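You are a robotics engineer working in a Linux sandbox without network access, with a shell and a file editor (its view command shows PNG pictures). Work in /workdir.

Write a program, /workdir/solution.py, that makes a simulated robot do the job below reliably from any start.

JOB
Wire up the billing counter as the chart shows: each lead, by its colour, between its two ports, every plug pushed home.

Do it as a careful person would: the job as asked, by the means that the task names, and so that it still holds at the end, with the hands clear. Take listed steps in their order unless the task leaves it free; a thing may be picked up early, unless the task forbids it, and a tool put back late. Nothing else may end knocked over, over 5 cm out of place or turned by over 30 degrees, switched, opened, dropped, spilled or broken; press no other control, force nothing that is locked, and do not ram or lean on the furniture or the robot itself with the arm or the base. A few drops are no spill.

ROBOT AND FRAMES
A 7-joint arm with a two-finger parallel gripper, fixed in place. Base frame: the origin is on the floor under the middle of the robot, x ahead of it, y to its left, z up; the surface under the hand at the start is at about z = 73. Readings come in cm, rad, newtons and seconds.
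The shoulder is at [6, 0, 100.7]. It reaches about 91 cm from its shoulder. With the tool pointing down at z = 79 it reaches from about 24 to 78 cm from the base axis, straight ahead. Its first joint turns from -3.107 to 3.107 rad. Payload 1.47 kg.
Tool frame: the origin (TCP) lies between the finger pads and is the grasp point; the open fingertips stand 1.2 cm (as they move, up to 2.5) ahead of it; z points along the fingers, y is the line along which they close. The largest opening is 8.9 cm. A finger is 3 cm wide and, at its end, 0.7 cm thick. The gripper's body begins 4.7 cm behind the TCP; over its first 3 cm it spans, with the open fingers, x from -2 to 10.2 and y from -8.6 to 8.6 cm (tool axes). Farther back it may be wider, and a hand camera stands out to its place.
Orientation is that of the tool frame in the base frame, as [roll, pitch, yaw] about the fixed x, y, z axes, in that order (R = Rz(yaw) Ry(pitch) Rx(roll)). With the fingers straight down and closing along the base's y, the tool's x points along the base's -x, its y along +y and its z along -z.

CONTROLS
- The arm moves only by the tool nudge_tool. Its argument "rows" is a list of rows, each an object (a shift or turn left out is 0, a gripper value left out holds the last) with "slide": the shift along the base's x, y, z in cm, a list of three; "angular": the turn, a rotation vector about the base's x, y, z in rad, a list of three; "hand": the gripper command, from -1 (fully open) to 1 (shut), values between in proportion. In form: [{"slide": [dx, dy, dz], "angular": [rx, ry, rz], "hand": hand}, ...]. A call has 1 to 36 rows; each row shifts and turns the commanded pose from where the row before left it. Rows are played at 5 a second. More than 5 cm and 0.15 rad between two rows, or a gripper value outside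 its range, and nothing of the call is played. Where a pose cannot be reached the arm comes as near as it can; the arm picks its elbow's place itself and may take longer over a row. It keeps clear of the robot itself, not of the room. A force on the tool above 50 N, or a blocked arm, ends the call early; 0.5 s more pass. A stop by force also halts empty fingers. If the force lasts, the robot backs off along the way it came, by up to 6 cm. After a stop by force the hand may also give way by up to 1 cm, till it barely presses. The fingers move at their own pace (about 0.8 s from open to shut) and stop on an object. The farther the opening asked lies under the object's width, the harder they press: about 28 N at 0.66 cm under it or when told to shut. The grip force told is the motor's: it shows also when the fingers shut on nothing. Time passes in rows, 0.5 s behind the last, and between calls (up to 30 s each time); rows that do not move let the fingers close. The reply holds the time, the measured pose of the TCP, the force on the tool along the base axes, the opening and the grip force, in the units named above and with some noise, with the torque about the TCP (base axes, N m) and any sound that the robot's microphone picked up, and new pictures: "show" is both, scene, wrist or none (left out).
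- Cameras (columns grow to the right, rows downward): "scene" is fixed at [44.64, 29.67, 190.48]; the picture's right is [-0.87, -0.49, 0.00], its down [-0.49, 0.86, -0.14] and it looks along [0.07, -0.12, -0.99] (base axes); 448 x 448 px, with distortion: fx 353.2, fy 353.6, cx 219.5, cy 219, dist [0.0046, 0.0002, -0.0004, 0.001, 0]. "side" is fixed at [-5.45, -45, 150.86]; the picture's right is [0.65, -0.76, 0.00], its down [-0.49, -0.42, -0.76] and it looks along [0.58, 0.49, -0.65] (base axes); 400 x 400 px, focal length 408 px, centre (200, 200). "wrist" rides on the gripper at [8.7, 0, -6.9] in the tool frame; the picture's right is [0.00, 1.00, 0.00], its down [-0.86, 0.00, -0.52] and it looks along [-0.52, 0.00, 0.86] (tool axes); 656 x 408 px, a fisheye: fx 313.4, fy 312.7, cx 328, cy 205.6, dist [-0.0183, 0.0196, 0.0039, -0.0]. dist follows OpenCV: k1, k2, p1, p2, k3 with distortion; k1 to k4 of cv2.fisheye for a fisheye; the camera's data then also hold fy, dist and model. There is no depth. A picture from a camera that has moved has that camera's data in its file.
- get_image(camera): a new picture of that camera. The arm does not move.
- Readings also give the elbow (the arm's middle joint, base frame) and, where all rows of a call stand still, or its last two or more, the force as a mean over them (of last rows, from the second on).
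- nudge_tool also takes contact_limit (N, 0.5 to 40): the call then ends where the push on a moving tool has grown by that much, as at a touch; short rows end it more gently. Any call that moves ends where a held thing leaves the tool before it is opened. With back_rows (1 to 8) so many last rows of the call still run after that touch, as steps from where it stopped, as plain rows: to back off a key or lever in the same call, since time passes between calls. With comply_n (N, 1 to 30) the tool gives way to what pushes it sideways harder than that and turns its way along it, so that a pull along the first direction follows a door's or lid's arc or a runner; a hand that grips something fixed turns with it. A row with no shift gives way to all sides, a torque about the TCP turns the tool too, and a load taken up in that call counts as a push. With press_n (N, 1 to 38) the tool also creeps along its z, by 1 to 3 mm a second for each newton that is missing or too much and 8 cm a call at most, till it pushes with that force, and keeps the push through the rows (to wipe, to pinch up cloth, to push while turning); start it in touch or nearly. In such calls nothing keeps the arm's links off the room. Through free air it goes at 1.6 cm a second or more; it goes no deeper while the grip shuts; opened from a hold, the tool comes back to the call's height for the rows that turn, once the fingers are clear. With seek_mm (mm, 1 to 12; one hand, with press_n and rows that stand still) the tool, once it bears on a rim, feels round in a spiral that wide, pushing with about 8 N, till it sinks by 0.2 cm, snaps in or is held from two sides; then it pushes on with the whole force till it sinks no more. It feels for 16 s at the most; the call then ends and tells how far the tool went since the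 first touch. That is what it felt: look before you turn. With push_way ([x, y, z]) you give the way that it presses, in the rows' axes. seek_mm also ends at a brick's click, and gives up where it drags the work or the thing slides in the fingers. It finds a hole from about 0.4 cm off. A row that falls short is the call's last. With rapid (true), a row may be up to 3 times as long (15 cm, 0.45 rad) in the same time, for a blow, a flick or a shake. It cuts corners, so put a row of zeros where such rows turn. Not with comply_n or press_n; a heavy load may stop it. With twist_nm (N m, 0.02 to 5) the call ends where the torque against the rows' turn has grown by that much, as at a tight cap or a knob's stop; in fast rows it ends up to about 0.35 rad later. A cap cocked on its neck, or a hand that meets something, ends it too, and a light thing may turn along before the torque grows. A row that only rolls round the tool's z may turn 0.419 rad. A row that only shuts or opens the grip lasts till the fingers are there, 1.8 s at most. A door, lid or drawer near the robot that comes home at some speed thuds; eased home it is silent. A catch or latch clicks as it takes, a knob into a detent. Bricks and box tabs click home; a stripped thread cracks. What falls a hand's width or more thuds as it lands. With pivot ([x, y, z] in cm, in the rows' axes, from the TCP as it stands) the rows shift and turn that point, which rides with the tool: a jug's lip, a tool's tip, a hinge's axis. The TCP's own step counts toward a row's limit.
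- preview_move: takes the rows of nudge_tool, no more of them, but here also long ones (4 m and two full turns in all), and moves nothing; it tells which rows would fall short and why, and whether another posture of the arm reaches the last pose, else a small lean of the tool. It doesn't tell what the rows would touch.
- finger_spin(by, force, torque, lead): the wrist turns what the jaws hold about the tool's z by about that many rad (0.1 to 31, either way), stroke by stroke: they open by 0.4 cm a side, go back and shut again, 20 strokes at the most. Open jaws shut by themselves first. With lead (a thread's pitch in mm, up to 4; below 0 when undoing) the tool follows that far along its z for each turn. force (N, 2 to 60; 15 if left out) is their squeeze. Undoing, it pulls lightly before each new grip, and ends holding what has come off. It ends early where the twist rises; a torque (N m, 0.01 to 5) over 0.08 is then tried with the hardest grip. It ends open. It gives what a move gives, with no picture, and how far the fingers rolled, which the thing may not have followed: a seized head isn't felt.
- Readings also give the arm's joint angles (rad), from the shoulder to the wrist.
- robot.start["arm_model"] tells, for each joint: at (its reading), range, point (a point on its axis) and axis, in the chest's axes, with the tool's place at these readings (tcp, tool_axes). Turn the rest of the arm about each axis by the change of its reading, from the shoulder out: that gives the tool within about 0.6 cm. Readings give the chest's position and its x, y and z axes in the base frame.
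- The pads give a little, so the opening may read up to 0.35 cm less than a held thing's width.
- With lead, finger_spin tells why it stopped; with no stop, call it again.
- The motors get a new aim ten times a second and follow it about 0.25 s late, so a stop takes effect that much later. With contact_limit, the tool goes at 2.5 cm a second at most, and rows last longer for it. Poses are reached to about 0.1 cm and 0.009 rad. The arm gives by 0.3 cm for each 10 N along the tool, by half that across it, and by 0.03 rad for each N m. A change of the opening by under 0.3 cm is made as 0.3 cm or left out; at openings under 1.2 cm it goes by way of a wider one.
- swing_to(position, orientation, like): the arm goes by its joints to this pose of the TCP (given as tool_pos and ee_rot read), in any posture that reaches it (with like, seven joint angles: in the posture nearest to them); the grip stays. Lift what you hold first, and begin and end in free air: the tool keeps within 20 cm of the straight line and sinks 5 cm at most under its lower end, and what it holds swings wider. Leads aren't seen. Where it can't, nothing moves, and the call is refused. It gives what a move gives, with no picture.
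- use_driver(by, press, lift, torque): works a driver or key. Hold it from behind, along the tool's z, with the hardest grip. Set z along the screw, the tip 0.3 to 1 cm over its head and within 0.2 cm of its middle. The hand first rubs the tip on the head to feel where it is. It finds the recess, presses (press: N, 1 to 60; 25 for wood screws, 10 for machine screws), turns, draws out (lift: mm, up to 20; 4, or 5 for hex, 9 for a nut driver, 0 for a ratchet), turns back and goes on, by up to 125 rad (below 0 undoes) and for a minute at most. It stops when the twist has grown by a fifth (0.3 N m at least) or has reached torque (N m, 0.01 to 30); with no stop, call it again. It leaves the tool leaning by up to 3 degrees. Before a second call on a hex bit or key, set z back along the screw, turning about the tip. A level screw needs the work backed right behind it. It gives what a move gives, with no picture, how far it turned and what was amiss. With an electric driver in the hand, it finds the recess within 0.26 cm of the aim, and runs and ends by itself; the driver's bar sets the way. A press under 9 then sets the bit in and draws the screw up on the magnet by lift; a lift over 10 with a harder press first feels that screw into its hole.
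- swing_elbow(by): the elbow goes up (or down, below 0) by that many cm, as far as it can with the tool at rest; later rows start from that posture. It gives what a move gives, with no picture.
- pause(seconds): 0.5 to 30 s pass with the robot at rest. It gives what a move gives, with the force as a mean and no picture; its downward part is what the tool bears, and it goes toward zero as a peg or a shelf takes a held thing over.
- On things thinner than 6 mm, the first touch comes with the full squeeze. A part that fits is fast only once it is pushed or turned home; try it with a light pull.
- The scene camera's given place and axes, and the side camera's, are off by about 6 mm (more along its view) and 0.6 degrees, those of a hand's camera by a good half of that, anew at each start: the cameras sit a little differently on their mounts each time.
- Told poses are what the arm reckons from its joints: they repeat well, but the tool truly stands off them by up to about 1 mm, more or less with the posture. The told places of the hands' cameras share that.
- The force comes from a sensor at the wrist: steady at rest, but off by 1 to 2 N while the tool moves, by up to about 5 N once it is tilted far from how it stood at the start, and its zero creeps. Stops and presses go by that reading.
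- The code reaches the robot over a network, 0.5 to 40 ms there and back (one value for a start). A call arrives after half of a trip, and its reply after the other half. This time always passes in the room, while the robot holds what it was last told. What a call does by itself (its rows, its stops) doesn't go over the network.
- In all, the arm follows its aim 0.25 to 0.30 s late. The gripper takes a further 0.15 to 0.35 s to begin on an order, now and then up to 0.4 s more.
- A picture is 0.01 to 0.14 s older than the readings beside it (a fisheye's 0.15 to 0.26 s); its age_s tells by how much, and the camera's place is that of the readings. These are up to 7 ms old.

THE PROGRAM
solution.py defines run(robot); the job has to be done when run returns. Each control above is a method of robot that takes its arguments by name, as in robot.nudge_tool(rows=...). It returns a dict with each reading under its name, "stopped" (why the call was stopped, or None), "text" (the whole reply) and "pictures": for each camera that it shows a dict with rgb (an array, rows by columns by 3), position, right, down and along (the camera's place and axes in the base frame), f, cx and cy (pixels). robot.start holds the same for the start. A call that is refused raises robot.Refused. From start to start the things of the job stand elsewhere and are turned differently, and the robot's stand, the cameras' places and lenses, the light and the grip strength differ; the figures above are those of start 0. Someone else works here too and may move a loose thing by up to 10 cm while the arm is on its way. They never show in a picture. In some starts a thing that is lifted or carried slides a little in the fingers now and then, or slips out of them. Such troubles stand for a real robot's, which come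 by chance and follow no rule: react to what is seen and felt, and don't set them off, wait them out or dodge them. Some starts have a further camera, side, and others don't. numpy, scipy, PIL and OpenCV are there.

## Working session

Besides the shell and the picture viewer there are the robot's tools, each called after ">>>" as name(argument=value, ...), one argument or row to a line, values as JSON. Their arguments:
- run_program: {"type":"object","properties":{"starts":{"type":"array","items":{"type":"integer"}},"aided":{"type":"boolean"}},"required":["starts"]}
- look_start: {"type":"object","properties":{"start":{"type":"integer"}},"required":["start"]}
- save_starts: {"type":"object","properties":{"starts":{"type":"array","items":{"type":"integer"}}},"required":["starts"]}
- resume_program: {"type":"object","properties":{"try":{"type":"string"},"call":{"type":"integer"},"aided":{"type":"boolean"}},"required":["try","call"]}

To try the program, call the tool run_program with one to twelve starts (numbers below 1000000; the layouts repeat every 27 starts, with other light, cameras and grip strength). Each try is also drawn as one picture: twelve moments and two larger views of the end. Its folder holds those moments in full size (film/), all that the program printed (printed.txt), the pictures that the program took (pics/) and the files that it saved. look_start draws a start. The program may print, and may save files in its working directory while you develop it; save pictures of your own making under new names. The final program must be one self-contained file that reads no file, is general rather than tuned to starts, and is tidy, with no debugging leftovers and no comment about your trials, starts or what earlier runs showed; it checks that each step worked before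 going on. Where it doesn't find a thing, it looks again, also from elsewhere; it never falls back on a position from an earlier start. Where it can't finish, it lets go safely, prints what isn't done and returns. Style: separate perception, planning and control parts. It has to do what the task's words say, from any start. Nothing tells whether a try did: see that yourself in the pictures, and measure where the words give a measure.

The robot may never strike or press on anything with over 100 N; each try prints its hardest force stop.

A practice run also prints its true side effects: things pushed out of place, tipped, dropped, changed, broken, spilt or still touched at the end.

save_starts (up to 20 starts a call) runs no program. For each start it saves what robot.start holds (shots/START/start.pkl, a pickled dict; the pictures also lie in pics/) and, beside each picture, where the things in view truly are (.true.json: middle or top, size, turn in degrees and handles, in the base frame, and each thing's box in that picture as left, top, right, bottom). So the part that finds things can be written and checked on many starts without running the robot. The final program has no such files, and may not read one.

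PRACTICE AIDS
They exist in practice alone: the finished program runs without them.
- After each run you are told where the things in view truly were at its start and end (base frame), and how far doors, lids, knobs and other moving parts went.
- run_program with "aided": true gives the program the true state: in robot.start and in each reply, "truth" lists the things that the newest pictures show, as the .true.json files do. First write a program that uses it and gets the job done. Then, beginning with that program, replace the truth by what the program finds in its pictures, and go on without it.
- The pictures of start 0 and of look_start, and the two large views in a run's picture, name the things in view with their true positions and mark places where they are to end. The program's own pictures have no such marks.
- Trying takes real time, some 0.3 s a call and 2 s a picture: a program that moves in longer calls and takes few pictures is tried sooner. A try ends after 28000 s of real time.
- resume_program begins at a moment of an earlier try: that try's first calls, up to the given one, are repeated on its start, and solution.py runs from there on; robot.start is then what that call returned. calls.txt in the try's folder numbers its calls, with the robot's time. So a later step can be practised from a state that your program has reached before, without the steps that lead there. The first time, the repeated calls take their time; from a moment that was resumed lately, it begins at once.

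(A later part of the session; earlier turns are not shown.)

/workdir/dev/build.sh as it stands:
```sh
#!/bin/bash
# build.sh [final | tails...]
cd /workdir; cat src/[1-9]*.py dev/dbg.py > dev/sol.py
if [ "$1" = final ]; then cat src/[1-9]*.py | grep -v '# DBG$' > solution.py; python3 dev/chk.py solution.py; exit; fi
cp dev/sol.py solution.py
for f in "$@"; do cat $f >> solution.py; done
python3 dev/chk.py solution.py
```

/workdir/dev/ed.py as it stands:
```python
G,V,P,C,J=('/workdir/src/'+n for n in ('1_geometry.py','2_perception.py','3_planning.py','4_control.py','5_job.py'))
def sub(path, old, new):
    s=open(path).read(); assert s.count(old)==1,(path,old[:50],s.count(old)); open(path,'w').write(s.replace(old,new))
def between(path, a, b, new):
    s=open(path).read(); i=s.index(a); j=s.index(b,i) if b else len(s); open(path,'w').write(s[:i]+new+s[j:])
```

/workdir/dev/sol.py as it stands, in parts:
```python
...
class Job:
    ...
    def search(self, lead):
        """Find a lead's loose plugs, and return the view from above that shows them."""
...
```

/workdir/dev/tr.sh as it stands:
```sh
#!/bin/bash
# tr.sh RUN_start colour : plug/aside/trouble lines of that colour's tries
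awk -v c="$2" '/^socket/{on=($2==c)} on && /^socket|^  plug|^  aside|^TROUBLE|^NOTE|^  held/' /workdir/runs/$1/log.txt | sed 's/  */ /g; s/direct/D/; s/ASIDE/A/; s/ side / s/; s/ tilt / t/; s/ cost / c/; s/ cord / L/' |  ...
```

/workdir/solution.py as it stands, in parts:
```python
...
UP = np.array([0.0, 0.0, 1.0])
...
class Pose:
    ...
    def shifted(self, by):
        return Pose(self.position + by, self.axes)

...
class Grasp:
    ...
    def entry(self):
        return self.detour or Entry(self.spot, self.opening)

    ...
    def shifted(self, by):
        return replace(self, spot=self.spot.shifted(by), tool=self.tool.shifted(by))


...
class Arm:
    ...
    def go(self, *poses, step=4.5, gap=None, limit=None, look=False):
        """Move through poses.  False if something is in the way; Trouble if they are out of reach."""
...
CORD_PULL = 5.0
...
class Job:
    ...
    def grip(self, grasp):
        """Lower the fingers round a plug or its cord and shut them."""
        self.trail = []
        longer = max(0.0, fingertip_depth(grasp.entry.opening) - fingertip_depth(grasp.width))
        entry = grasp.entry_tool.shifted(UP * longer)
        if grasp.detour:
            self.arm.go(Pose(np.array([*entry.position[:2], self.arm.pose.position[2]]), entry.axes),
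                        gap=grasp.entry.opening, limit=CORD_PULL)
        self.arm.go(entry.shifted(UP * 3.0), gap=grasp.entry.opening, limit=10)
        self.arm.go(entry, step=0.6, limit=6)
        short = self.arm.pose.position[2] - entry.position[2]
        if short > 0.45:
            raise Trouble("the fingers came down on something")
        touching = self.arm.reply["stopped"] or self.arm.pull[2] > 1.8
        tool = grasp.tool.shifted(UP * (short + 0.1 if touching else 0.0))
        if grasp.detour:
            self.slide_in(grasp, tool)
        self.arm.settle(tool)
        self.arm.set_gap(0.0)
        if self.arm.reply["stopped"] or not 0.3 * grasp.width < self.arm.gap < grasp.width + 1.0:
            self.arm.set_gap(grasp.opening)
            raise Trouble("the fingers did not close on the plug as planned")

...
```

```bash
cd /workdir; cat src/4_control.py; sed -n 1,90p src/1_geometry.py
```

```text
# =============================================================================
# Control: moving, looking, gripping and pushing
# =============================================================================

MAX_ROWS = 36
SETTLING_ROWS = [{}] * 3


def hand_value(gap):
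    return float(np.clip(1 - 2 * gap / FULL_GAP, -1, 1))


def tool_pose_of(reply):
    return Pose(np.array(reply["tool_pos"], float), Rotation.from_euler("xyz", reply["ee_rot"]).as_matrix())


def rows_for(start, path):
    steps = (before.gap_to(after) for before, after in zip([start] + path, path))
    return [{"slide": shift.tolist(), "angular": rotation.tolist()} for shift, rotation in steps]


class Arm:
    """The robot's controls together with its latest readings."""

    def __init__(self, robot):
        self.robot, self.reply = robot, robot.start
        self.model = Kinematics(robot.start)
        self.mount, self.idle_force = np.zeros(6), np.zeros(3)

    @property
    def pose(self):
        return tool_pose_of(self.reply)

    @property
    def gap(self):
        return self.reply["finger_gap"]

    @property
    def force(self):
        return np.array(self.reply["force"], float)

    @property
    def pull(self):
        """The force on the hand, less what the sensor read at the latest viewpoint."""
        return self.force - self.idle_force

    @property
    def holding(self):
        return self.reply["grasp_force"] > 5 and self.gap > 0.12

    @property
    def joints(self):
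        return np.array(self.reply["joint angles"], float)

    @property
    def side(self):
        return 1 if self.joints[6] < 0 else -1

    @property
    def swivelled(self):
        """Whether the elbow has swung far out to help the last joint."""
        return abs(self.joints[2]) > 0.9

    @property
    def snapped(self):
        return any(line.startswith("heard:") and "snap" in line for line in self.reply["text"].splitlines())

    def view(self):
        """The hand camera's picture that came with the latest reply."""
        return View.of(self.reply["pictures"]["wrist"], self.pose, self.gap).mounted(self.mount)

    def call(self, control, **arguments):
        try:
            self.reply = control(**arguments)
        except self.robot.Refused as refusal:
            raise Trouble(f"the robot refused a move ({refusal})") from refusal

    def play(self, rows, **options):
        self.call(self.robot.nudge_tool, rows=rows, **options)
        dbg("   play", len(rows), options, self.state())  # DBG

    def state(self):  # DBG
        return f"t{self.reply['time_s']} p{self.pose.position} q{self.joints} F{self.force} g{self.gap} {(self.reply['stopped'] or '')[:70]} {self.reply['text'].split('chest axes')[1].split(chr(10))[1:] or ''}"  # DBG

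    def go(self, *poses, step=4.5, gap=None, limit=None, look=False):
        """Move through poses.  False if something is in the way; Trouble if they are out of reach."""
        for way in (poses, poses[-1:]):
            rows = rows_for(self.pose, along(self.pose, way, step)) + SETTLING_ROWS * look
            if gap is not None:
                rows[0]["hand"] = hand_value(gap)
            for first in range(0, len(rows), MAX_ROWS):
                options = {"contact_limit": limit} if limit else {}
                if look and first + MAX_ROWS >= len(rows):
                    options["show"] = "wrist"
                self.play(rows[first:first + MAX_ROWS], **options)
                if self.reply["stopped"]:
                    return False
            shift, rotation = self.pose.gap_to(poses[-1])
            if np.linalg.norm(shift) < 0.5 and np.linalg.norm(rotation) < 0.05:
                return True
            if np.linalg.norm(shift) > 3.0:
                break
        raise Trouble("a pose was out of the arm's reach")

    def look(self, *poses, gap=None, limit=None):
        """The hand camera's view, at rest, from the last of the poses."""
        if not self.go(*poses or [self.pose], gap=gap, limit=limit, look=True):
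            raise Trouble("the hand met something on its way to a viewpoint")
        self.idle_force = self.force
        return self.view()

    def swing_to(self, pose, like):
        self.call(self.robot.swing_to, position=pose.position.tolist(), like=like.tolist(),
                  orientation=Rotation.from_matrix(pose.axes).as_euler("xyz").tolist())
        dbg("   swing", self.state())  # DBG
        if self.reply["stopped"]:
            raise Trouble("the arm was stopped while it swung round")

    def swing(self, pose, side):
        """Go to a pose in free air by the joints, and end in the plain posture of a side."""
        pose = self.model.for_side(pose, side)
        like = self.model.posture(pose, side)
        if like is None:
            raise Trouble("a pose was out of the arm's reach")
        try:
            self.swing_to(pose, like)
        except Trouble:
            dbg("NOTE upright")  # DBG
            for joints in self.model.upright_way(self.joints):
                self.swing_to(self.model.forward(joints)[0], joints)
            self.swing_to(pose, like)

    def settle(self, pose):
        """Work off what is left between the tool and a pose nearby."""
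        for _ in range(3):
            shift, rotation = self.pose.gap_to(pose)
            if np.abs(shift).max() < 0.06 and np.linalg.norm(rotation) < 0.012:
                return
            self.play([{"slide": (0.6 * shift).tolist(), "angular": (0.6 * rotation).tolist()}, {}])

    def set_gap(self, gap):
        self.play([{"hand": hand_value(gap)}])

    def press(self, way, force, axes, tip):
        """Push a held tip along a way, giving way sideways but keeping the tool's axes.  True if it snaps."""
        rotation = self.pose.gap_to(Pose(self.pose.position, axes))[1]
        self.play([{"slide": (0.01 * way).tolist(), "angular": (rotation / 8).tolist()}] * 8, press_n=force,
                  push_way=way.tolist(), comply_n=2, pivot=(self.pose.axes @ tip).tolist())
        return self.snapped

    def seek(self, way, width):
        """Feel round for an opening with a light push.  True if the held tip has sunk into one."""
        self.play([{}] * 8, press_n=14, push_way=way.tolist(), seek_mm=width)
        return "it sank" in (self.reply["stopped"] or "")
"""Wire up the billing counter as its chart shows.

Lengths are in cm, angles in rad and forces in N.  The file has five parts:
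geometry, perception, planning, control and the job itself.
"""
import itertools
import math
from dataclasses import dataclass, field, replace
from functools import partial

import cv2
import numpy as np
from scipy import ndimage
from scipy.optimize import least_squares
from scipy.spatial.transform import Rotation

# =============================================================================
# Geometry: frames, cameras and the shapes of the hand and the plugs
# =============================================================================

UP = np.array([0.0, 0.0, 1.0])
NOMINAL_TABLE_Z = 73.0
FULL_GAP = 8.9
FINGER_HALF_WIDTH = 1.5
BODY_LENGTH = 3.0
BOOT_LENGTH = 1.0
CORD_RADIUS = 0.2
CORD_LENGTH = 45.0


class Trouble(Exception):
    """A step did not work; the message says which."""


@dataclass(frozen=True)
class Kind:
    """A type of connector: its plug's body and nose, and its port's opening."""
    name: str
    width: float
    height: float
    nose: float
    opening: tuple
    round: bool = False


KINDS = (
    Kind("video", 2.2, 1.3, 0.9, (1.50, 0.55)),
    Kind("USB", 1.8, 1.2, 0.9, (1.30, 0.55)),
    Kind("modular", 1.7, 1.5, 1.3, (1.27, 0.87)),
    Kind("DC", 1.4, 1.4, 1.0, (0.65, 0.65), round=True),
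)


def wrap(angle):
    return (angle + math.pi) % (2 * math.pi) - math.pi


def turn(rotation_vector):
    return cv2.Rodrigues(np.asarray(rotation_vector, float))[0]


def ahead(heading):
    return np.array([math.cos(heading), math.sin(heading), 0.0])


def leftward(heading):
    return ahead(heading + math.pi / 2)


def heading_of(vector):
    return math.atan2(vector[1], vector[0])


def level_axes(heading, pitch=0.0, roll=0.0):
    """Axes (forward, left, up) of a thing; a positive pitch lifts its front."""
    return turn(UP * heading) @ turn([0, -pitch, 0]) @ turn([roll, 0, 0])


@dataclass(frozen=True, eq=False)
class Pose:
    """A position with axes (as columns)."""
    position: np.ndarray
    axes: np.ndarray

    def place(self, points):
        return np.asarray(points, float) @ self.axes.T + self.position

    def local(self, points):
        return (np.asarray(points, float) - self.position) @ self.axes
```

```bash
cd /workdir; ls runs | tail -30; grep -h "'contact_limit': 10}" runs/04[2456]*/printed.txt | grep -v show | wc -l; grep -h "'contact_limit': 10}" runs/04[2456]*/printed.txt | grep -v show | python3 -c "
import sys,re,numpy as np
v=[]
for l in sys.stdin:
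    m=re.search(r'F\[([^\]]*)\]',l)
    f=np.array(m.group(1).split(),float)
    v.append(np.linalg.norm(f))
    if np.linalg.norm(f)>2.5 or 'touch' in l or 'contact' in l.split('g')[-1]: print(l[:260].rstrip())
print(np.percentile(v,[50,90,99]))
"
```

```text
042_start75
042_start76
042_start77
042_start78
042_start79
042_start80
042_start81
042_start82
042_start83
042_start84
042_start85
042_start86
043_start87
043_start88
043_start89
043_start90
043_start91
043_start92
043_start93
043_start94
043_start95
043_start96
043_start97
043_start98
044_start87
044_start88
044_start92
044_start96
045_start96
046_start96
0Traceback (most recent call last):
  File "<string>", line 9, in <module>
    print(np.percentile(v,[50,90,99]))
          ~~~~~~~~~~~~~^^^^^^^^^^^^^^
    return _quantile_unchecked(
        a, q, axis, out, overwrite_input, method, keepdims, weights)
    return _ureduce(a,
                    func=_quantile_ureduce_func,
    ...<5 lines>...
                    overwrite_input=overwrite_input,
                    method=method)
    r = func(a, **kwargs)
    result = _quantile(arr,
                       quantiles=q,
    ...<2 lines>...
                       out=out,
                       weights=wgt)
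    slices_having_nans = np.isnan(arr[-1, ...])
                                  ~~~^^^^^^^^^
IndexError: index -1 is out of bounds for axis 0 with size 0
```

```bash
cd /workdir; cat src/3_planning.py | sed -n 130,480p
```

```text
    port: Port
    home: Plug
    lateral: float
    height: float
    seated: bool = False
    checked: bool = False
    held: Pose = None
    seen_out: float = 0.0

    def plug_pose(self, out):
        """The pose of a plug that is lined up with the port and stands some way out of it."""
        return self.home.pose.shifted(-out * self.home.pose.axes[:, 0])


@dataclass(eq=False)
class Lead:
    """A lead with its two sockets, the left one first, and its loose plugs as they were last seen.

    crossings tells where its cord was seen to run under others.  loop holds points of the counter where the
    cord will lie once it is plugged in, and clearings counts the tries to take other plugs from there.  Since
    one of its plugs last went home, tries and grasps tell what was tried, and rolled where a plug was found on
    its side.
    """
    colour: str
    kind: Kind
    sockets: list
    loop: np.ndarray
    loose: list = field(default_factory=list)
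    crossings: list = field(default_factory=list)
    clearings: int = 0
    tries: int = 0
    grasps: list = field(default_factory=list)
    rolled: list = field(default_factory=list)

    @property
    def empty(self):
        return [socket for socket in self.sockets if not socket.seated]

    @property
    def anchors(self):
        """Where the cord leaves the plugs that are seated."""
        return [socket.plug_pose(BODY_LENGTH / 2 + BOOT_LENGTH).position for socket in self.sockets if socket.seated]

    def first_crossing(self, other):
        """How far from the row the lead first runs under another one."""
        home = self.sockets[0].home.pose
        return min((-home.local(point)[0] for point, colour in self.crossings if colour == other.colour),
                   default=math.inf)

    def would_cover(self, plug):
        """Whether the lead, once it is plugged in, will keep the fingers from a plug."""
        homes = [socket.home.pose.position for socket in self.empty]
        return room_beside(plug.pose, self.loop) < 2.0 or room_beside(plug.pose, homes) < 4.5

    def would_snare(self, other, plug):
        """Whether a plug of another lead, if its partner goes first, will be dragged against the loop of this one."""
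        far = max((socket.home.pose for socket in other.empty), key=lambda home: abs(home.local(plug.pose.position)[1]))
        into, left, _ = far.local(plug.pose.position)
        place = np.array([into, np.clip(left, -TAUT_SPAN, TAUT_SPAN), 0])
        dragged = far.then(Pose(place, level_axes(1.2 * np.sign(left))))
        return not other.anchors and abs(left) > TAUT_SPAN - 6 and room_beside(dragged, self.loop, back=-4.0) < 3.0

    def resting_heading(self, plug, point):
        """How a plug will point if it is put down at a point: away from the middle of its springy cord."""
        def from_middle(place):
            middle = plug.pose.place([-CORD_LENGTH / 2, 0, 0])[:2]
            for end in (self.anchors + [place]) * 5:
                middle = end[:2] + CORD_LENGTH / 2 * ahead(heading_of(middle - end[:2]))[:2]
            return heading_of(place[:2] - middle)

        kink = wrap(plug.heading - from_middle(plug.pose.position))
        return from_middle(point) + np.clip(0.7 * kink, -0.5, 0.5)

    def stretch(self, start, end):
        """By how much fingers that may be in the loop of the finished lead would overstretch it on a way."""
        before, after = (sum(np.linalg.norm(point - anchor) for anchor in self.anchors) for point in (start, end))
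        return max(0.0, after - max(before, CORD_LENGTH - 6)) if not self.empty and before < CORD_LENGTH + 3 else 0.0

    def remember(self, plugs):
        """Note newly seen plugs, and keep old ones only for those that were not seen."""
        def apart(old):
            return min((np.linalg.norm(old.pose.position - new.pose.position) for new in plugs), default=0.0)

        self.loose = (plugs + sorted(self.loose, key=apart, reverse=True))[:len(self.empty)]

    def others(self, plug):
        """The loose plugs without the one that lies there."""
        return sorted(self.loose, key=lambda each: np.linalg.norm(each.pose.position - plug.pose.position))[1:]

    def times_rolled(self, plug):
        return sum(plug not in self.others(old) for old in self.rolled)

    def note_home(self, plug):
        """Note that the plug that lay there has gone into its socket."""
        self.loose, self.tries, self.grasps, self.rolled = self.others(plug), 0, [], []


@dataclass(frozen=True, eq=False)
class Move:
    """A loose plug with the socket that it is meant for, and any other lead whose loop it has to leave first."""
    lead: Lead
    plug: Plug
    socket: Socket
    yields_to: Lead = None


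def loop_between(sockets, row):
    """Points of the counter on the arch that a cord makes between two sockets."""
    left, right = (socket.lateral for socket in sockets)
    part = (1 - np.cos(np.linspace(0, math.pi, 160))) / 2
    depth = math.sqrt(max((CORD_LENGTH / 2 - 2) ** 2 - (left - right) ** 2 / 4, 1.0))
    bulge = np.sin(math.pi * part).clip(0) ** np.interp(left - right, (8.0, 18.5, 31.0), (0.15, 0.68, 1.15))
    return row.to_base(np.column_stack([-4 - depth * bulge, left + (right - left) * part, 0 * part]))


def room_beside(pose, points, front=1.0, back=-2.0):
    """How far points of the counter are from a stretch of a pose's x axis: by default, a plug's place to grip."""
    ends = pose.place([[front, 0, 0], [back, 0, 0]])[:, :2]
    return segment_distance(np.reshape(points, (-1, 3))[:, :2], *ends)[0].min(initial=100.0)


def match_chart(row, ports, chart):
    """The leads that the chart asks for, or an empty list if the ports don't match it."""
    ports = sorted(ports, key=lambda port: -row.to_row(port.centre)[1])
    tiers = {tuple(port for port in ports if abs(port.centre[2] - other.centre[2]) < 0.7) for other in ports}
    tiers = sorted(sorted(tiers, key=len)[-2:], key=lambda tier: -tier[0].centre[2])
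    if [len(tier) for tier in tiers] != [len(tier) for tier in chart]:
        return []
    colours = {port: colour for pair in zip(tiers, chart) for port, colour in zip(*pair)}
    leads = []
    for colour in dict.fromkeys(colours.values()):
        ends = [port for port in ports if colours.get(port) == colour]
        kind = KINDS[np.prod([port.outlines for port in ends], 0).argmax()]
        homes = [Plug(colour, kind, Pose(port.centre - BODY_LENGTH / 2 * row.axes[:, 0], row.axes)) for port in ends]
        sockets = [Socket(port, home, *row.to_row(port.centre)[1:]) for port, home in zip(ends, homes)]
        leads.append(Lead(colour, kind, sockets, loop_between(sockets, row)))
    return leads


def foreign_plugs(lead, leads):
    return [(other, plug) for other in leads if other is not lead and other.empty for plug in other.loose]


def plugs_in_the_way(lead, leads):
    """The loose plugs of other leads on which the loop of a lead would come down, each with its lead."""
    return [(other, plug) for other, plug in foreign_plugs(lead, leads) if lead.would_cover(plug)]


def covering_risk(lead, leads):
    """Roughly how many loose plugs of other leads the loop of a lead will lie on, fence in or snare."""
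    fence = np.float32(lead.loop[:, :2])
    return sum(max(lead.would_cover(plug), np.clip(2.5 - room_beside(plug.pose, lead.loop), 0, 1))
               + 0.4 * (cv2.pointPolygonTest(fence, plug.pose.place([-2, 0, 0])[:2].tolist(), False) > 0)
               + 2.0 * lead.would_snare(other, plug) for other, plug in foreign_plugs(lead, leads))


def overhangs(lead, leads):
    """How many empty sockets of other leads will have a plug of this one right above the hand that fills them."""
    return sum(abs(upper.lateral - lower.lateral) < 7.5 and upper.height > lower.height + 3
               for upper in lead.sockets for other in leads if other is not lead for lower in other.empty)


def overlays(lead, leads):
    """How many loose leads lie on top of this one where they first cross, so that its plugs would wind them up."""
    return sum(lead.first_crossing(other) < other.first_crossing(lead) for other in leads if not other.anchors)


def next_lead(leads):
    """The lead to work on: one that is half done, else the one that will hinder least; hard ones wait their turn."""
    return min((lead for lead in leads if lead.empty), default=None, key=lambda lead: (
        lead.tries * len(lead.empty) // 6, len(lead.empty),
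        covering_risk(lead, leads) + overhangs(lead, leads) + 3 * overlays(lead, leads)))


def draping_cost(move, lateral, row):
    """The cost of taking a plug to a place along the row, if that drapes its cord over the lead's other plug."""
    here = row.to_row(move.plug.pose.position)[1]
    others = [row.to_row(each.pose.position)[1] for each in move.lead.others(move.plug)]
    return sum(np.clip(12 - 2 * np.sign(here - other) * (lateral - other), 0, 20) for other in others)


def pairing_cost(move, row):
    """The cost of taking a plug to a socket first, if that crosses the lead or the plug has been on its side.

    The socket that is farther from the arm had better come first, as the other one suits both of its postures.
    """
    here, to_left = row.to_row(move.plug.pose.position)[1], move.socket is move.lead.sockets[0]
    crossed = any((here > row.to_row(each.pose.position)[1]) != to_left for each in move.lead.others(move.plug))
    nearer = any(abs(each.lateral) > abs(move.socket.lateral) + 5 for each in move.lead.empty)
    return (16 * crossed + 2.5 * nearer + draping_cost(move, move.socket.lateral, row)
            + 8 * move.lead.times_rolled(move.plug))


# --- grasps and carrying -------------------------------------------------------------

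TILTS = (0.25, 0.34, 0.43, 0.52)
CORRIDOR = -8.0
STANDOFF = 2.7
HOVER = 6.0
TIPPING_ROLL = 1.05


@dataclass(frozen=True, eq=False)
class Entry:
    """A level spot where the fingers come down, how wide they are open then, and how high above it they stop."""
    spot: Pose
    opening: float
    height: float = 0.0

    def crowding(self, clutter, margin):
        """How much of the clutter, in square cm as seen from above, lies between the fingers or within a margin."""
        reach = FINGER_HALF_WIDTH + 0.15
        return area_within(clutter, self.spot, -reach, reach, self.opening / 2 + margin)


@dataclass(frozen=True, eq=False)
class Grasp:
    """Where and how wide to grip.  Only a direct grasp is fit to push the plug into its port.

    With a detour, the fingers come down elsewhere and slide to the plug, pushing cords out of their way.
    With a roll, the plug is tipped over by that angle as it is put down.  A grasp that turns round begins in the
    posture of its side and ends in the other one, which puts a twist into the cord.
    """
    spot: Pose
    tool: Pose
    opening: float
    width: float
    direct: bool
    cost: float
    side: int = 0
    detour: Entry = None
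    roll: float = 0.0
    turns_round: bool = False

    @property
    def on_cord(self):
        return self.width < 1.0

    @property
    def entry(self):
        return self.detour or Entry(self.spot, self.opening)

    @property
    def entry_tool(self):
        return self.tool.shifted((self.entry.spot.position - self.spot.position) * [1, 1, 0] + UP * self.entry.height)

    def shifted(self, by):
        return replace(self, spot=self.spot.shifted(by), tool=self.tool.shifted(by))


def area_within(clutter, spot, back, front, half_width):
    """How much of the clutter, in square cm as seen from above, lies in a rectangle along a level spot's x."""
    local = spot.local(clutter)
    inside = (local[:, 0] > back) & (local[:, 0] < front) & (np.abs(local[:, 1]) < half_width)
    return len(np.unique(clutter[inside, :2].round(2), axis=0)) * CLUTTER_STEP ** 2


def detours(plug, cord, clutter):
    """Free entries before and behind a plug from which the fingers won't trap a cord against it, with their costs."""
    level = plug.flat.pose
    places = [(level.place([forward, 0, 0]), opening) for forward, opening in
              ((1.2, plug.kind.width + 0.9), (2.2, plug.kind.width + 0.9), (3.2, 2.2), (3.5 + plug.kind.nose, 0.0))]
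    for place, opening in places + [(spot.position, 1.2) for spot in cord[2:8:2]]:
        entry, (forward, across, _) = Entry(Pose(place, level.axes), opening), level.local(place)
        lane = (1.0, forward + FINGER_HALF_WIDTH) if forward > 0 else (forward, 2.5)
        if abs(across) < 0.8 and max(entry.crowding(clutter, 0.35), area_within(clutter, level, *lane, 0.5)) < 0.15:
            yield entry, 1.5 + 0.3 * abs(forward) + 2 * entry.crowding(clutter, 0.9)


def side_detours(grasp, height, clutter, table_z):
    """Free entries beside a grasp, from which shut fingers slide over it under hanging cords, with their costs."""
    high, low = clutter[clutter[:, 2] > table_z + height], clutter[clutter[:, 2] < table_z + height + 0.6]
    cost = 5 + 9 * (grasp.entry.crowding(low, 0.35) > 0.15) + 2 * grasp.entry.crowding(low, 0.9)
    for side in (1, -1):
        for across in (0.0, 1.2, 1.9, 2.6, 3.4):
            entry = Entry(grasp.spot.shifted(side * across * grasp.spot.axes[:, 1]), 0.0, height)
            if entry.crowding(high, 0.8) < 0.15:
                yield entry, cost + 0.5 * across
                break


def grasp_at(spot, table_z, tilt, width, spare, direct, cost):
    """A grasp with the middle of the fingertips over a level spot, along its x, and just clear of the counter."""
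    axes = tool_axes(heading_of(spot.axes[:, 0]), tilt)
    tip = np.array([*spot.position[:2], table_z + min(0.15, width / 6) + FINGER_HALF_WIDTH * math.sin(tilt)])
    return Grasp(spot, Pose(tip - axes[:, 2] * fingertip_depth(width), axes), width + spare, width, direct, cost)


def body_grasps(plug, table_z, best_tilt=TILTS[0]):
    """Grasps on a lying plug's body, from behind or from the front."""
    level, width = Pose(plug.pose.position, level_axes(plug.heading)), plug.kind.width
    for spare, narrow in ((1.6, 0.0), (0.9, 0.6)):
        for back, tilt in itertools.product((0.6, 1.0, 1.4), TILTS):
            spot = level.shifted(-(back - (tilt - TILTS[0])) * level.axes[:, 0])
            grasp = grasp_at(spot, table_z, tilt, width, spare, True, narrow + back + 0.75 + 3 * abs(tilt - best_tilt))
            yield grasp
            yield replace(grasp, direct=False, cost=grasp.cost + 4.5)
        for back, tilt, flip in itertools.product((-1.8, -0.9, 0.0, 0.9, 2.0), (0.0, 0.25, 0.5), (0.0, math.pi)):
            spot = Pose(level.place([-back, 0, 0]), level_axes(plug.heading + flip))
            yield grasp_at(spot, table_z, tilt, width, spare, False, 6 + narrow + abs(back) + abs(tilt - 0.2) + flip)


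def cord_grasps(cord, table_z, loops):
    """Grasps on a plug's cord, best near the plug and where it can be drawn back without meeting other loops."""
    for (index, spot), tilt in itertools.product(list(enumerate(cord))[3:28:2], (0.0, 0.2)):
        fenced = room_beside(spot, loops, 0.0, -7.0) < 1.0
        yield grasp_at(spot, table_z, tilt, 2 * CORD_RADIUS, 1.2, False, 11 + 0.15 * index + tilt + 4 * fenced)


def tipping_grasp(grasp, width, number):
    """A grasp on the upper half of a plug that lies on its side; the way of its roll changes with the try's number."""
    return replace(grasp, tool=grasp.tool.shifted(UP * 0.6), width=width, direct=False, detour=None,
                   roll=TIPPING_ROLL * (-1) ** (number // 2))


def centred(held):
    """A plug's pose in the tool frame once the pads have squared it up between them."""
    forward = held.axes[:, 0] * [1, 0, 1]
    forward /= np.linalg.norm(forward)
    left = np.array([0.0, 1.0, 0.0])
    return Pose(held.position * [1, 0, 1], np.column_stack([forward, left, np.cross(forward, left)]))


class Planner:
    """Chooses grasps and ways that the arm can reach and that keep the hand off the devices."""

    def __init__(self, model, row, leads):
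        self.model, self.row, self.leads = model, row, leads
        self.sockets = [socket for lead in leads for socket in lead.sockets]

    def seated_plugs(self):
        return [socket.home for socket in self.sockets if socket.seated]

    def finished_loops(self):
        return [lead.loop for lead in self.leads if not lead.empty]

    def clearance(self, tool, gap, rise=0.0):
        """How far the hand stays from the devices and the seated plugs, also on a way up by rise."""
        hand = tool.place(hand_points(gap))
        room = -self.row.to_row(hand)[:, 0].max()
        for plug in self.seated_plugs():
            local = plug.pose.local(hand) + [BOOT_LENGTH / 2, 0, 0]
            local[:, 2] -= np.clip(local[:, 2], -rise, 0)
            half = np.array([BODY_LENGTH + BOOT_LENGTH, plug.kind.width, plug.kind.height]) / 2
            room = min(room, (np.abs(local) - half).max(1).min())
        return room

    def suits(self, tool, side):
        return self.model.can_wind(tool, side) and self.model.posture(tool, side) is not None

    @staticmethod
```

```bash
cd /workdir; ls runs/042_start75 | head -20; cat dev/dbg.py; cat dev/tq.sh
```

```text
calls.txt
film
film.png
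k001_plug.pkl
k002_plug.pkl
k003_plug.pkl
k004_plug.pkl
k005_plug.pkl
k006_held.pkl
k007_seated.pkl
k008_plug.pkl
k009_plug.pkl
k010_held.pkl
k011_seated.pkl
k012_plug.pkl
k013_plug.pkl
k014_plug.pkl
k015_plug.pkl
k016_plug.pkl
k017_plug.pkl


np.set_printoptions(precision=2,suppress=True,linewidth=250)
def dbg(*a):
    with open('log.txt','a') as f: print(*a,file=f)
import pickle
_kept=[0]
def _flat(o):
    if isinstance(o,(list,tuple)): return [_flat(x) for x in o]
    if hasattr(o,'__dataclass_fields__'): return {'_c':type(o).__name__,**{k:_flat(v) for k,v in vars(o).items() if k!='partner'}}
    return o
def _unflat(o):
    if isinstance(o,list): return [_unflat(x) for x in o]
    if isinstance(o,dict) and '_c' in o: return globals()[o['_c']](**{k:_unflat(v) for k,v in o.items() if k!='_c'})
    return o
def keep(name,*o):
    _kept[0]+=1; f=f'k{_kept[0]:03d}_{name}.pkl'; pickle.dump(_flat(o),open(f,'wb')); return _kept[0]
def kept(f): return _unflat(pickle.load(open(f,'rb')))
def keep_state(job):
    pickle.dump((_flat(job.row),_flat(job.leads),job.arm.mount,job.arm.idle_force,{k:job.robot.start[k] for k in ('arm_model','chest position','chest axes')}),open(f"s{job.arm.reply['time_s']}.pkl",'wb'))
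def load_state(robot,f):
    row,leads,mount,idle,start=pickle.load(open(f,'rb'))
    robot.start={**robot.start,**start}
    job=Job(robot); job.row,job.leads=_unflat(row),_unflat(leads); job.arm.mount,job.arm.idle_force=mount,idle
    job.planner=Planner(job.arm.model,job.row,job.leads); return job
#!/bin/bash
bash /workdir/dev/tr.sh $1 $2 | cut -c1-125 | awk '/^ plug/{l=$0;next}{if(l)print l;l="";print}'
```

```bash
cd /workdir; grep -h "'contact_limit': 10}" runs/04[2456]*/log.txt | grep -v show | python3 -c "
import sys,re,numpy as np
v=[]
for l in sys.stdin:
    m=re.search(r'F\[([^\]]*)\]',l)
    f=np.array(m.group(1).split(),float)
    v.append(np.linalg.norm(f))
    if np.linalg.norm(f)>2.5 or 'touch' in l or 'contact' in l.split('] g')[-1]: print(l[:260].rstrip())
print(len(v),np.percentile(v,[50,90,99]))
"; echo; grep -h "contact_limit': 5.0" runs/042*/log.txt | python3 -c "
import sys,re,numpy as np
n=0
for l in sys.stdin:
    n+=1
    t=l.split('] g')[-1]
    if len(t.split())>1: print(re.search(r'F\[([^\]]*)\]',l).group(0), t[:120].rstrip())
print(n)
" | tail -40
```

```text
   play 1 {'contact_limit': 10} t1444.3 p[53.6   4.02 79.11] q[-0.24  0.26  0.35  2.39 -1.32  0.4  -1.24] F[ 1.3 -0.6  2.6] g3.52
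   play 1 {'contact_limit': 10} t1261.2 p[34.6  47.74 80.24] q[0.94 0.41 0.08 2.09 0.06 0.43 2.78] F[6.9 2.3 8.3] g0.32
294 [0.71062481 1.23044142 2.05695938]

1552
```

```bash
cd /workdir; cat src/3_planning.py | sed -n 480,700p; sed -n 1,130p src/3_planning.py
```

```text
    @staticmethod
    def poses_for(grasp, move):
        """The poses of the tool that a grasp has to allow, each with its side."""
        pushing = move.socket.plug_pose(-0.3).then(move.plug.flat.pose.inverse()).then(grasp.tool)
        return ([(grasp.tool, grasp.side), (grasp.entry_tool.shifted(UP * HOVER), grasp.side)]
                + [(pushing, -grasp.side if grasp.turns_round else grasp.side)] * grasp.direct)

    def with_sides(self, grasp, move):
        """The grasp in each posture of the arm, with the cost of the strain on it."""
        may_turn = grasp.direct and move.lead.anchors
        for side, turns_round in itertools.product((1, -1), (False, True) if may_turn else (False,)):
            option = replace(grasp, side=side, turns_round=turns_round)
            winds = [self.model.wind(*each) for each in self.poses_for(option, move)]
            strain = max(0.0, 0.1 - min(winds), max(winds) - math.pi)
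            flips = grasp.direct and self.model.flips(grasp.tool, side)
            cost = 2 * strain + 8 * max(0.0, strain - 0.35) + 8 * flips + 6.5 * turns_round
            yield replace(option, cost=grasp.cost + cost)

    def allows(self, grasp, move):
        held, poses = grasp.tool.inverse().then(move.plug.flat.pose), self.poses_for(grasp, move)
        return (all(self.model.can_wind(*each) for each in poses)
                and all(self.clearance(tool, grasp.opening, 15.0) > 0.35 for tool in (grasp.tool, grasp.entry_tool))
                and (not grasp.direct or self.can_push(move.socket, held, 0.25))
                and all(self.suits(*each) for each in poses))

    def grasp_options(self, move, cord, clutter):
        """The grasps on a lying plug and its cord, each with the cost of the clutter that it has to deal with."""
        table_z, failures = self.row.table_z, sum(old.direct for old in move.lead.grasps)
        on_body = body_grasps(move.plug, table_z, TILTS[2 if failures % 2 else 0]) if move.plug.fit else []
        ways_in = list(detours(move.plug, cord, clutter))
        for grasp in itertools.chain(on_body, cord_grasps(cord, table_z, self.finished_loops())):
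            crowded, nearby = grasp.entry.crowding(clutter, 0.35) > 0.15, grasp.entry.crowding(clutter, 0.9)
            if not (grasp.direct and crowded):
                yield replace(grasp, cost=grasp.cost + 18 * crowded + 4 * nearby)
            if grasp.direct and nearby > 0.15:
                for entry, cost in ways_in:
                    yield replace(grasp, detour=entry, cost=grasp.cost + cost + 0.5 * nearby)
            if crowded:
                height = 0.7 if grasp.on_cord else move.plug.kind.height + 0.2
                for entry, cost in side_detours(grasp, height, clutter, table_z):
                    yield replace(grasp, detour=entry, cost=grasp.cost + cost)

    def choose_grasp(self, move, cord, clutter):
        """The cheapest grasp for a move that is within reach and has not been tried in vain, or None."""
        grasps = []
        for grasp in self.grasp_options(move, cord, clutter):
            alike = [old for old in move.lead.grasps if old.direct == grasp.direct]
            repeats = sum(np.linalg.norm(old.spot.position - grasp.spot.position) < 1.2 for old in alike)
            if not (grasp.direct and move.yields_to):
                cost = grasp.cost + 6 * repeats + 1.5 * max(0, len(alike) - 1) * (not grasp.direct)
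                grasps += self.with_sides(replace(grasp, cost=cost), move)
        return next((grasp for grasp in sorted(grasps, key=lambda grasp: grasp.cost) if self.allows(grasp, move)), None)

    def within_reach(self, pose):
        """The pose, drawn in towards the shoulder as far as the arm needs."""
        for _ in range(20):
            if self.model.reaches(pose):
                break
            pose = pose.shifted(-1.5 * ahead(self.model.bearing(pose)))
        return pose

    def way_over(self, start, goal, side):
        """Poses that take the empty hand over the cords to above a goal, turning it the way its side allows.

        A turn that needs the elbow's help comes last, when the arm is stretched and swings out without jamming.
        """
        ends = []
        for pose in (start, goal):
            into, left, height = self.row.to_row(pose.position)
            away = max(0.0, 3.0 - self.clearance(pose, FULL_GAP))
            place = self.row.to_base([into - away, left, max(height, TRAVEL_HEIGHT)])
            ends.append(self.within_reach(Pose(place, pose.axes)))
        change = side * (self.model.wind(ends[0], side) - self.model.wind(ends[1], side))
        if abs(change) > 1.0:
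            into, left, height = self.row.to_row(ends[1].position)
            place = self.row.to_base([min(into, -14.0), left, height])
            halfway = turn(UP * change / 2) @ start.axes
            ends[1:1] = [self.within_reach(Pose(place, axes)) for axes in (halfway, goal.axes)]
        return [self.model.for_side(pose, side) for pose in ends]

    def can_push(self, socket, held, margin=0.1):
        """Whether a plug that is held like this can be pushed all the way home."""
        tool = socket.plug_pose(0.0).then(held.inverse())
        return self.clearance(tool, socket.home.kind.width) > margin and self.model.reaches(tool)

    def pushing_hold(self, socket, held):
        """The hold by which to push a plug home, or None.  If its nose is tipped up, the port may level it a little."""
        tip = np.array([BODY_LENGTH / 2 + socket.home.kind.nose, 0, 0])
        slanted = (level_axes(0.0, -slant) for slant in (0, 0.08, 0.16))
        holds = (held.then(Pose(tip - axes @ tip, axes)) for axes in slanted)
        return next((hold for hold in holds if self.can_push(socket, hold)), None)

    def turning_way(self, start, lead, side):
        """Poses that take a plug high above its cord and turn it most of the long way round to face the row."""
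        into, left, _ = self.row.to_row(start.position)
        anchor = self.row.to_row(lead.anchors[0])[1]
        place = self.row.to_base([-16.0, np.clip(left, anchor - 18, anchor + 18), 20.0])
        angle = wrap(self.row.heading - heading_of(start.axes[:, 0])) - side * 2 * math.pi
        return [Pose(self.row.to_base([min(into, CORRIDOR), left, 12.0]), start.axes),
                *(Pose(place, turn(UP * angle * part / 6) @ start.axes) for part in range(6))]

    def carrying_way(self, move, grasp):
        """Poses that take a plug up, along the row above the cords, and before its socket."""
        start, socket = move.plug.flat.pose, move.socket
        goal = socket.plug_pose(socket.home.kind.nose + STANDOFF)
        begin, end = self.row.to_row(start.position), self.row.to_row(goal.position)
        low, high = sorted((begin[1], end[1]))
        height = 1.5 + max(each.height for each in self.sockets
                           if each is socket or (each.seated and low - 8 < each.lateral < high + 8))
        rising = (self.turning_way(start, move.lead, grasp.side) if grasp.turns_round
                  else [Pose(self.row.to_base([min(begin[0], CORRIDOR), begin[1], height]), start.axes)])
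        return [start.shifted(UP * 2.0), *rising, Pose(self.row.to_base([CORRIDOR, end[1], height]), goal.axes), goal]

    def shifting_way(self, plug, grasp, tool, dragged):
        """Poses of the tool that drag a plug to another place, or draw it back from the row and carry it there.

        A plug that droops from its cord is carried higher, and trails as it comes down.
        """
        if dragged:
            return [grasp.tool.shifted(UP), tool.shifted(UP)]
        height = 13.0 if grasp.on_cord else 10.0 if np.linalg.norm(tool.position - grasp.tool.position) > 7.0 else 3.0
        back = np.clip(self.row.to_row(plug.pose.position)[0] + 8.0, 1.5, 5.0)
        drawn = grasp.tool.shifted(-back * ahead(self.row.heading))
        beyond = 1.2 * grasp.on_cord * np.cross(tool.axes[:, 1], UP)
        return [drawn.shifted(UP * 2.0), drawn.shifted(UP * height),
                tool.shifted(UP * height + 2 * beyond), tool.shifted(UP * 3.0 + beyond)]

    def hanging_way(self, lead, grasp):
        """Poses of the tool that take a plug, nose up, above the lead's seated plug, until the cord is taut."""
        _, left, height = self.row.to_row(lead.anchors[0])
        poses = (self.row.tool_pose([-11.0, left, height + part * CORD_LENGTH], 0.75) for part in (0.5, 1.1))
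        above = [self.within_reach(self.model.for_side(pose, grasp.side)) for pose in poses]
        return [grasp.tool.shifted(UP * 10.0), *above]

    def resting_plugs(self, move, grasp):
        """The ways in which a plug might come to lie, without passing the lead's other plug or tautening its cord.

        Each comes with whether the plug is dragged there by its cord, rather than carried.
        """
        plug, lead, laterals = move.plug, move.lead, [socket.lateral for socket in self.sockets]
        chord = plug.pose.position - grasp.spot.position
        veer, deepest = 1.4 if np.linalg.norm(chord) < 5.2 else 0.8, -28.0 if grasp.on_cord else -22.0
        for into, left in itertools.product(np.arange(deepest, -6.5), np.arange(min(laterals) - 8, max(laterals) + 6)):
            point = self.row.to_base([into, left, 0.0])
            back = (plug.pose.position - point) * [1, 1, 0]
            passes = any(other.pose.local(point)[1] * other.pose.local(plug.pose.position)[1] < -1.0
                         for other in lead.others(plug))
            taut = any(np.linalg.norm(point - anchor) > 0.75 * CORD_LENGTH for anchor in lead.anchors)
            if 2.5 < np.linalg.norm(back) < 20 and not passes and not taut:
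                place = partial(lying, plug.colour, plug.kind, point, table_z=self.row.table_z)
                if np.linalg.norm(chord) < 8.5 and into > -22.5:
                    yield place(lead.resting_heading(plug, point)), False
                if grasp.on_cord and abs(wrap(heading_of(back) - heading_of(chord))) < veer:
                    yield place(heading_of(back)), True

    def resting_cost(self, move, grasp, resting, obstacles):
        """The cost of laying a plug down: far off, near things and loops, with its cord on plugs, or dragging cords."""
        def cramp(points, needed=3.4, **stretch):
            return max(0.0, needed - room_beside(resting.pose, points, **stretch)) ** 2

        shift = (resting.pose.position - move.plug.pose.position) * [1, 1, 0]
        drags = room_beside(move.plug.pose, obstacles, -1.5, -4.0) < 0.6 and shift @ move.plug.pose.axes[:, 0] < 1.0
        before, after = (abs(move.socket.home.pose.local(each.pose.position)[1]) for each in (move.plug, resting))
        cost = (0.25 * np.linalg.norm(shift) + 6 * cramp(obstacles, front=2.0) + 10 * drags
                + 0.8 * max(0.0, after - before) * len(move.lead.anchors)
                + 2 * cramp([plug.pose.position for _, plug in foreign_plugs(move.lead, self.leads)], 3.0, back=-12.0)
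                + 5 * sum(np.linalg.norm(old.spot.position - resting.pose.position) < 3 for old in move.lead.grasps)
                + 0.5 * draping_cost(move, self.row.to_row(resting.pose.position)[1], self.row))
        for lead in self.leads:
            weight = 6.0 if lead is move.yields_to else 3.0 if not lead.empty else 1.5 * bool(move.yields_to)
            cost += weight * (lead is not move.lead) * cramp(lead.loop)
            cost += (lead is move.yields_to) * cramp(lead.loop, 5.0)
            cost += 3 * lead.stretch(grasp.spot.position, grasp.spot.position + shift)
        return cost

    def tipped(self, grasp, tool):
        """The tool's pose rolled about the plug that it holds, and raised so that the hand stays off the counter."""
        axis = tool.then(grasp.tool.inverse()).then(grasp.spot)
        tool = Pose(axis.position, axis.axes @ level_axes(0.0, 0.0, grasp.roll)).then(axis.inverse()).then(tool)
        lowest = tool.place(hand_points(grasp.opening))[:, 2].min()
        return tool.shifted(UP * max(0.5, self.row.table_z + 0.5 - lowest))

    def laying_pose(self, move, grasp, resting):
        """The tool's pose that puts a plug down as it is to rest, or None.

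        A plug that is held by its body is turned on towards the row, as it springs back.
        """
        start = move.plug.pose.position
        heading = heading_of(start - grasp.spot.position) if grasp.on_cord else move.plug.heading
        extra = 0.0 if grasp.on_cord else np.clip(wrap(self.row.heading - resting.heading), -0.35, 0.35)
        held = Pose(start, level_axes(heading)).inverse().then(grasp.tool)
        for part in (1.0, 0.5, 0.0):
            axes = level_axes(heading + part * wrap(resting.heading + extra - heading))
            tool = Pose(np.array([*resting.pose.position[:2], start[2]]), axes).then(held)
            tools = [tool, self.tipped(grasp, tool)] if grasp.roll else [tool]
            if all(self.clearance(each, grasp.opening, 15.0) > 1.0 and self.suits(each, grasp.side) for each in tools):
                return tool
        return None

    def free_spot(self, move, grasp, obstacles):
        """The tool's pose and way for putting a plug where it lies clear and, if that can be, ready for its socket."""
        places = []
        for resting, dragged in self.resting_plugs(move, grasp):
            then = replace(move, plug=resting)
            regrasps = self.with_sides(next(body_grasps(resting, self.row.table_z)), then)
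            regrasp = min(regrasps, key=lambda option: option.cost)
            cost = regrasp.cost + self.resting_cost(move, grasp, resting, obstacles) - 4 * dragged
            places.append((cost, regrasp, then, dragged))
        places = [(cost + 12 * (not self.allows(regrasp, then)), then.plug, dragged)
                  for cost, regrasp, then, dragged in sorted(places, key=lambda place: place[0])[:120]]
        for _, resting, dragged in sorted(places, key=lambda place: place[0]):
            if tool := self.laying_pose(move, grasp, resting):
                dbg("  aside to", self.row.to_row(resting.pose.position)[:2], round(wrap(resting.heading - self.row.heading), 2), "cost", round(_, 1), "turn", round(wrap(heading_of(tool.axes[:, 1]) - heading_of(grasp.tool.axes[:, 1])), 2), "DRAG" * dragged)  # DBG
                return tool, self.shifting_way(move.plug, grasp, tool, dragged)
        raise Trouble("there was no room to put a plug down")


# =============================================================================
# Planning: postures, viewpoints, grasps and the order of the work
# =============================================================================

TRAVEL_HEIGHT = 16.0
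TAUT_SPAN = 37.0


class Kinematics:
    """The arm's model, used to choose between its postures before it moves."""

    def __init__(self, start):
        model = start["arm_model"]
        chest = Pose(np.array(start["chest position"]), np.array(start["chest axes"]).T)
        self.zero, self.limits = np.array(model["at"]), np.array(model["range"])
        self.points = chest.place(model["point"])
        self.directions = np.array(model["axis"]) @ chest.axes.T
        self.tool = chest.then(Pose(np.array(model["tcp"]), np.array(model["tool_axes"]).T))
        self.shoulder = self.points[1]

    def forward(self, joints):
        """The tool's pose, and how each joint shifts it (in units of 30 cm) and turns it."""
        link, points, directions = Pose(np.zeros(3), np.eye(3)), [], []
        for point, direction, angle in zip(self.points, self.directions, joints - self.zero):
            points.append(link.place(point))
            directions.append(link.axes @ direction)
            rotation = turn(direction * angle)
            link = link.then(Pose(point - rotation @ point, rotation))
        tool = link.then(self.tool)
        return tool, np.hstack([np.cross(directions, tool.position - points) / 30, directions]).T

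    def solve(self, pose, joints):
        """Joint angles near the given ones that reach a pose, or None."""
        low, high = self.limits[:, 0] + 0.03, self.limits[:, 1] - 0.03
        low[3] = 0.7
        for _ in range(25):
            tool, jacobian = self.forward(joints)
            shift, rotation = tool.gap_to(pose)
            error = np.concatenate([shift / 30, rotation])
            if np.linalg.norm(error) < 3e-3:
                return joints
            free = np.ones(7, bool)
            for _ in range(2):
                usable = jacobian * free
                step = usable.T @ np.linalg.solve(usable @ usable.T + 1e-4 * np.eye(6), error)
                free &= ~(((joints <= low) & (step < 0)) | ((joints >= high) & (step > 0)))
            joints = np.clip(joints + step * min(1.0, 0.4 / np.abs(step).max()), low, high)
        return None

    def bearing(self, pose):
        return heading_of(pose.position - self.shoulder)

    def twist(self, pose):
        """How far the hand is turned to the right of the arm's bearing.

        With no twist the last joint is just beyond either end of its range, so the arm has two
        postures: side 1 for twists above zero, and side -1 for those below.
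        """
        return wrap(self.bearing(pose) - heading_of(pose.axes[:, 1]) + math.pi / 2)

    def wind(self, pose, side):
        """How far the last joint is from its end stop in a side's posture; below zero the elbow has to help."""
        return (side * self.twist(pose) + 1.5) % (2 * math.pi) - 1.5

    def can_wind(self, pose, side):
        """Whether the last joint gets to a pose with the help of the elbow, which the robot's body may hem in."""
        radius = np.linalg.norm((pose.position - self.shoulder)[:2])
        elbow = np.interp(radius, (52, 70), (0.58, 0.33)) if side * self.bearing(pose) > -0.5 else 0.22
        return -elbow < self.wind(pose, side) < 3.5

    def flips(self, pose, side):
        """Whether the elbow has to help while the upper arm leans back, which takes the first joint to its stop."""
        radius = np.linalg.norm((pose.position - self.shoulder)[:2])
        return radius < 48 and self.wind(pose, side) < 0.12 and side * self.bearing(pose) > -0.1

    def posture(self, pose, side):
        """The plain, elbow-up joint angles for a pose, or None if it is out of reach."""
        last = side * max(self.wind(pose, side) - math.pi, -3.0)
        return self.solve(pose, np.array([self.bearing(pose), 0.3, 0.0, 1.9, 0.0, 0.8, last]))

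    def side_for(self, pose):
        return 1 if self.twist(pose) > 0 else -1

    def reaches(self, pose):
        return self.posture(pose, self.side_for(pose)) is not None

    def upright_way(self, joints):
        """Postures with the upper arm upright, by which an elbow that has swung far round gets back."""
        upright = np.array([joints[0], 0.0, joints[2], 1.8, 0.0, 1.35, joints[6]])
        return [upright, upright + joints[2] * np.array([1, 0, -1, 0, 0, 0, 0])]

    def for_side(self, pose, side):
        """The pose, turned just enough to suit a side."""
        lack = max(0.0, 0.15 - self.wind(pose, side))
        return Pose(pose.position, turn(-side * lack * UP) @ pose.axes)


def hub_pose(row, shoulder, lateral):
    """A pose high above the counter where the hand can turn freely."""
    into, left, _ = row.to_row(shoulder)
    return row.tool_pose([max(-22.0, min(into + 34, -16.0)), np.clip(lateral, left - 45, left + 45), 24.0])


def survey_pose(row, lateral, number, side):
    """Viewpoints along the row; they differ in turn, which reveals how the camera is mounted."""
    height, tilt, heading, roll = ((15.5, 0.3, -0.12, 0.0), (17.5, 0.15, -0.4, 0.0),
                                   (10.0, 0.22, -0.1, 0.25), (15.5, 0.35, 0.25, -0.15))[number % 4]
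    return row.tool_pose([-7.5, lateral, height], tilt, side * heading, side * roll)


def chart_pose(row, lateral):
    return row.tool_pose([-17.0, lateral, 45.0], 0.65)


def inspection_pose(row, lateral):
    return row.tool_pose([-5.5, lateral, TRAVEL_HEIGHT + 1.5], 0.4)


# --- leads and their order -------------------------------------------------------

@dataclass(eq=False)
class Socket:
    """A port that the chart gives a colour, with the plug as it is to sit in it.

    held is the pose in the tool frame of the plug that was last brought to it, and seen_out how far
    out that plug seemed to stand just after it had snapped in.
    """
    port: Port
```

```bash
cd /workdir/dev; python3 - <<'E'
from ed import *
sub(J, '''        self.arm.go(entry.shifted(UP * 3.0), gap=grasp.entry.opening, limit=10)
        self.arm.go(entry, step=0.6, limit=6)
''', '''        if self.arm.go(entry.shifted(UP * 3.0), gap=grasp.entry.opening, limit=CORD_PULL - 1):
            self.arm.go(entry, step=0.6, limit=6)
''')
E
cd /workdir; bash dev/build.sh; grep -n "CORD_PULL - 1" solution.py; tail -5 solution.py
```

```text
unused ['load_state']
1920:        if self.arm.go(entry.shifted(UP * 3.0), gap=grasp.entry.opening, limit=CORD_PULL - 1):
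def load_state(robot,f):
    row,leads,mount,idle,start=pickle.load(open(f,'rb'))
    robot.start={**robot.start,**start}
    job=Job(robot); job.row,job.leads=_unflat(row),_unflat(leads); job.arm.mount,job.arm.idle_force=mount,idle
    job.planner=Planner(job.arm.model,job.row,job.leads); return job
```

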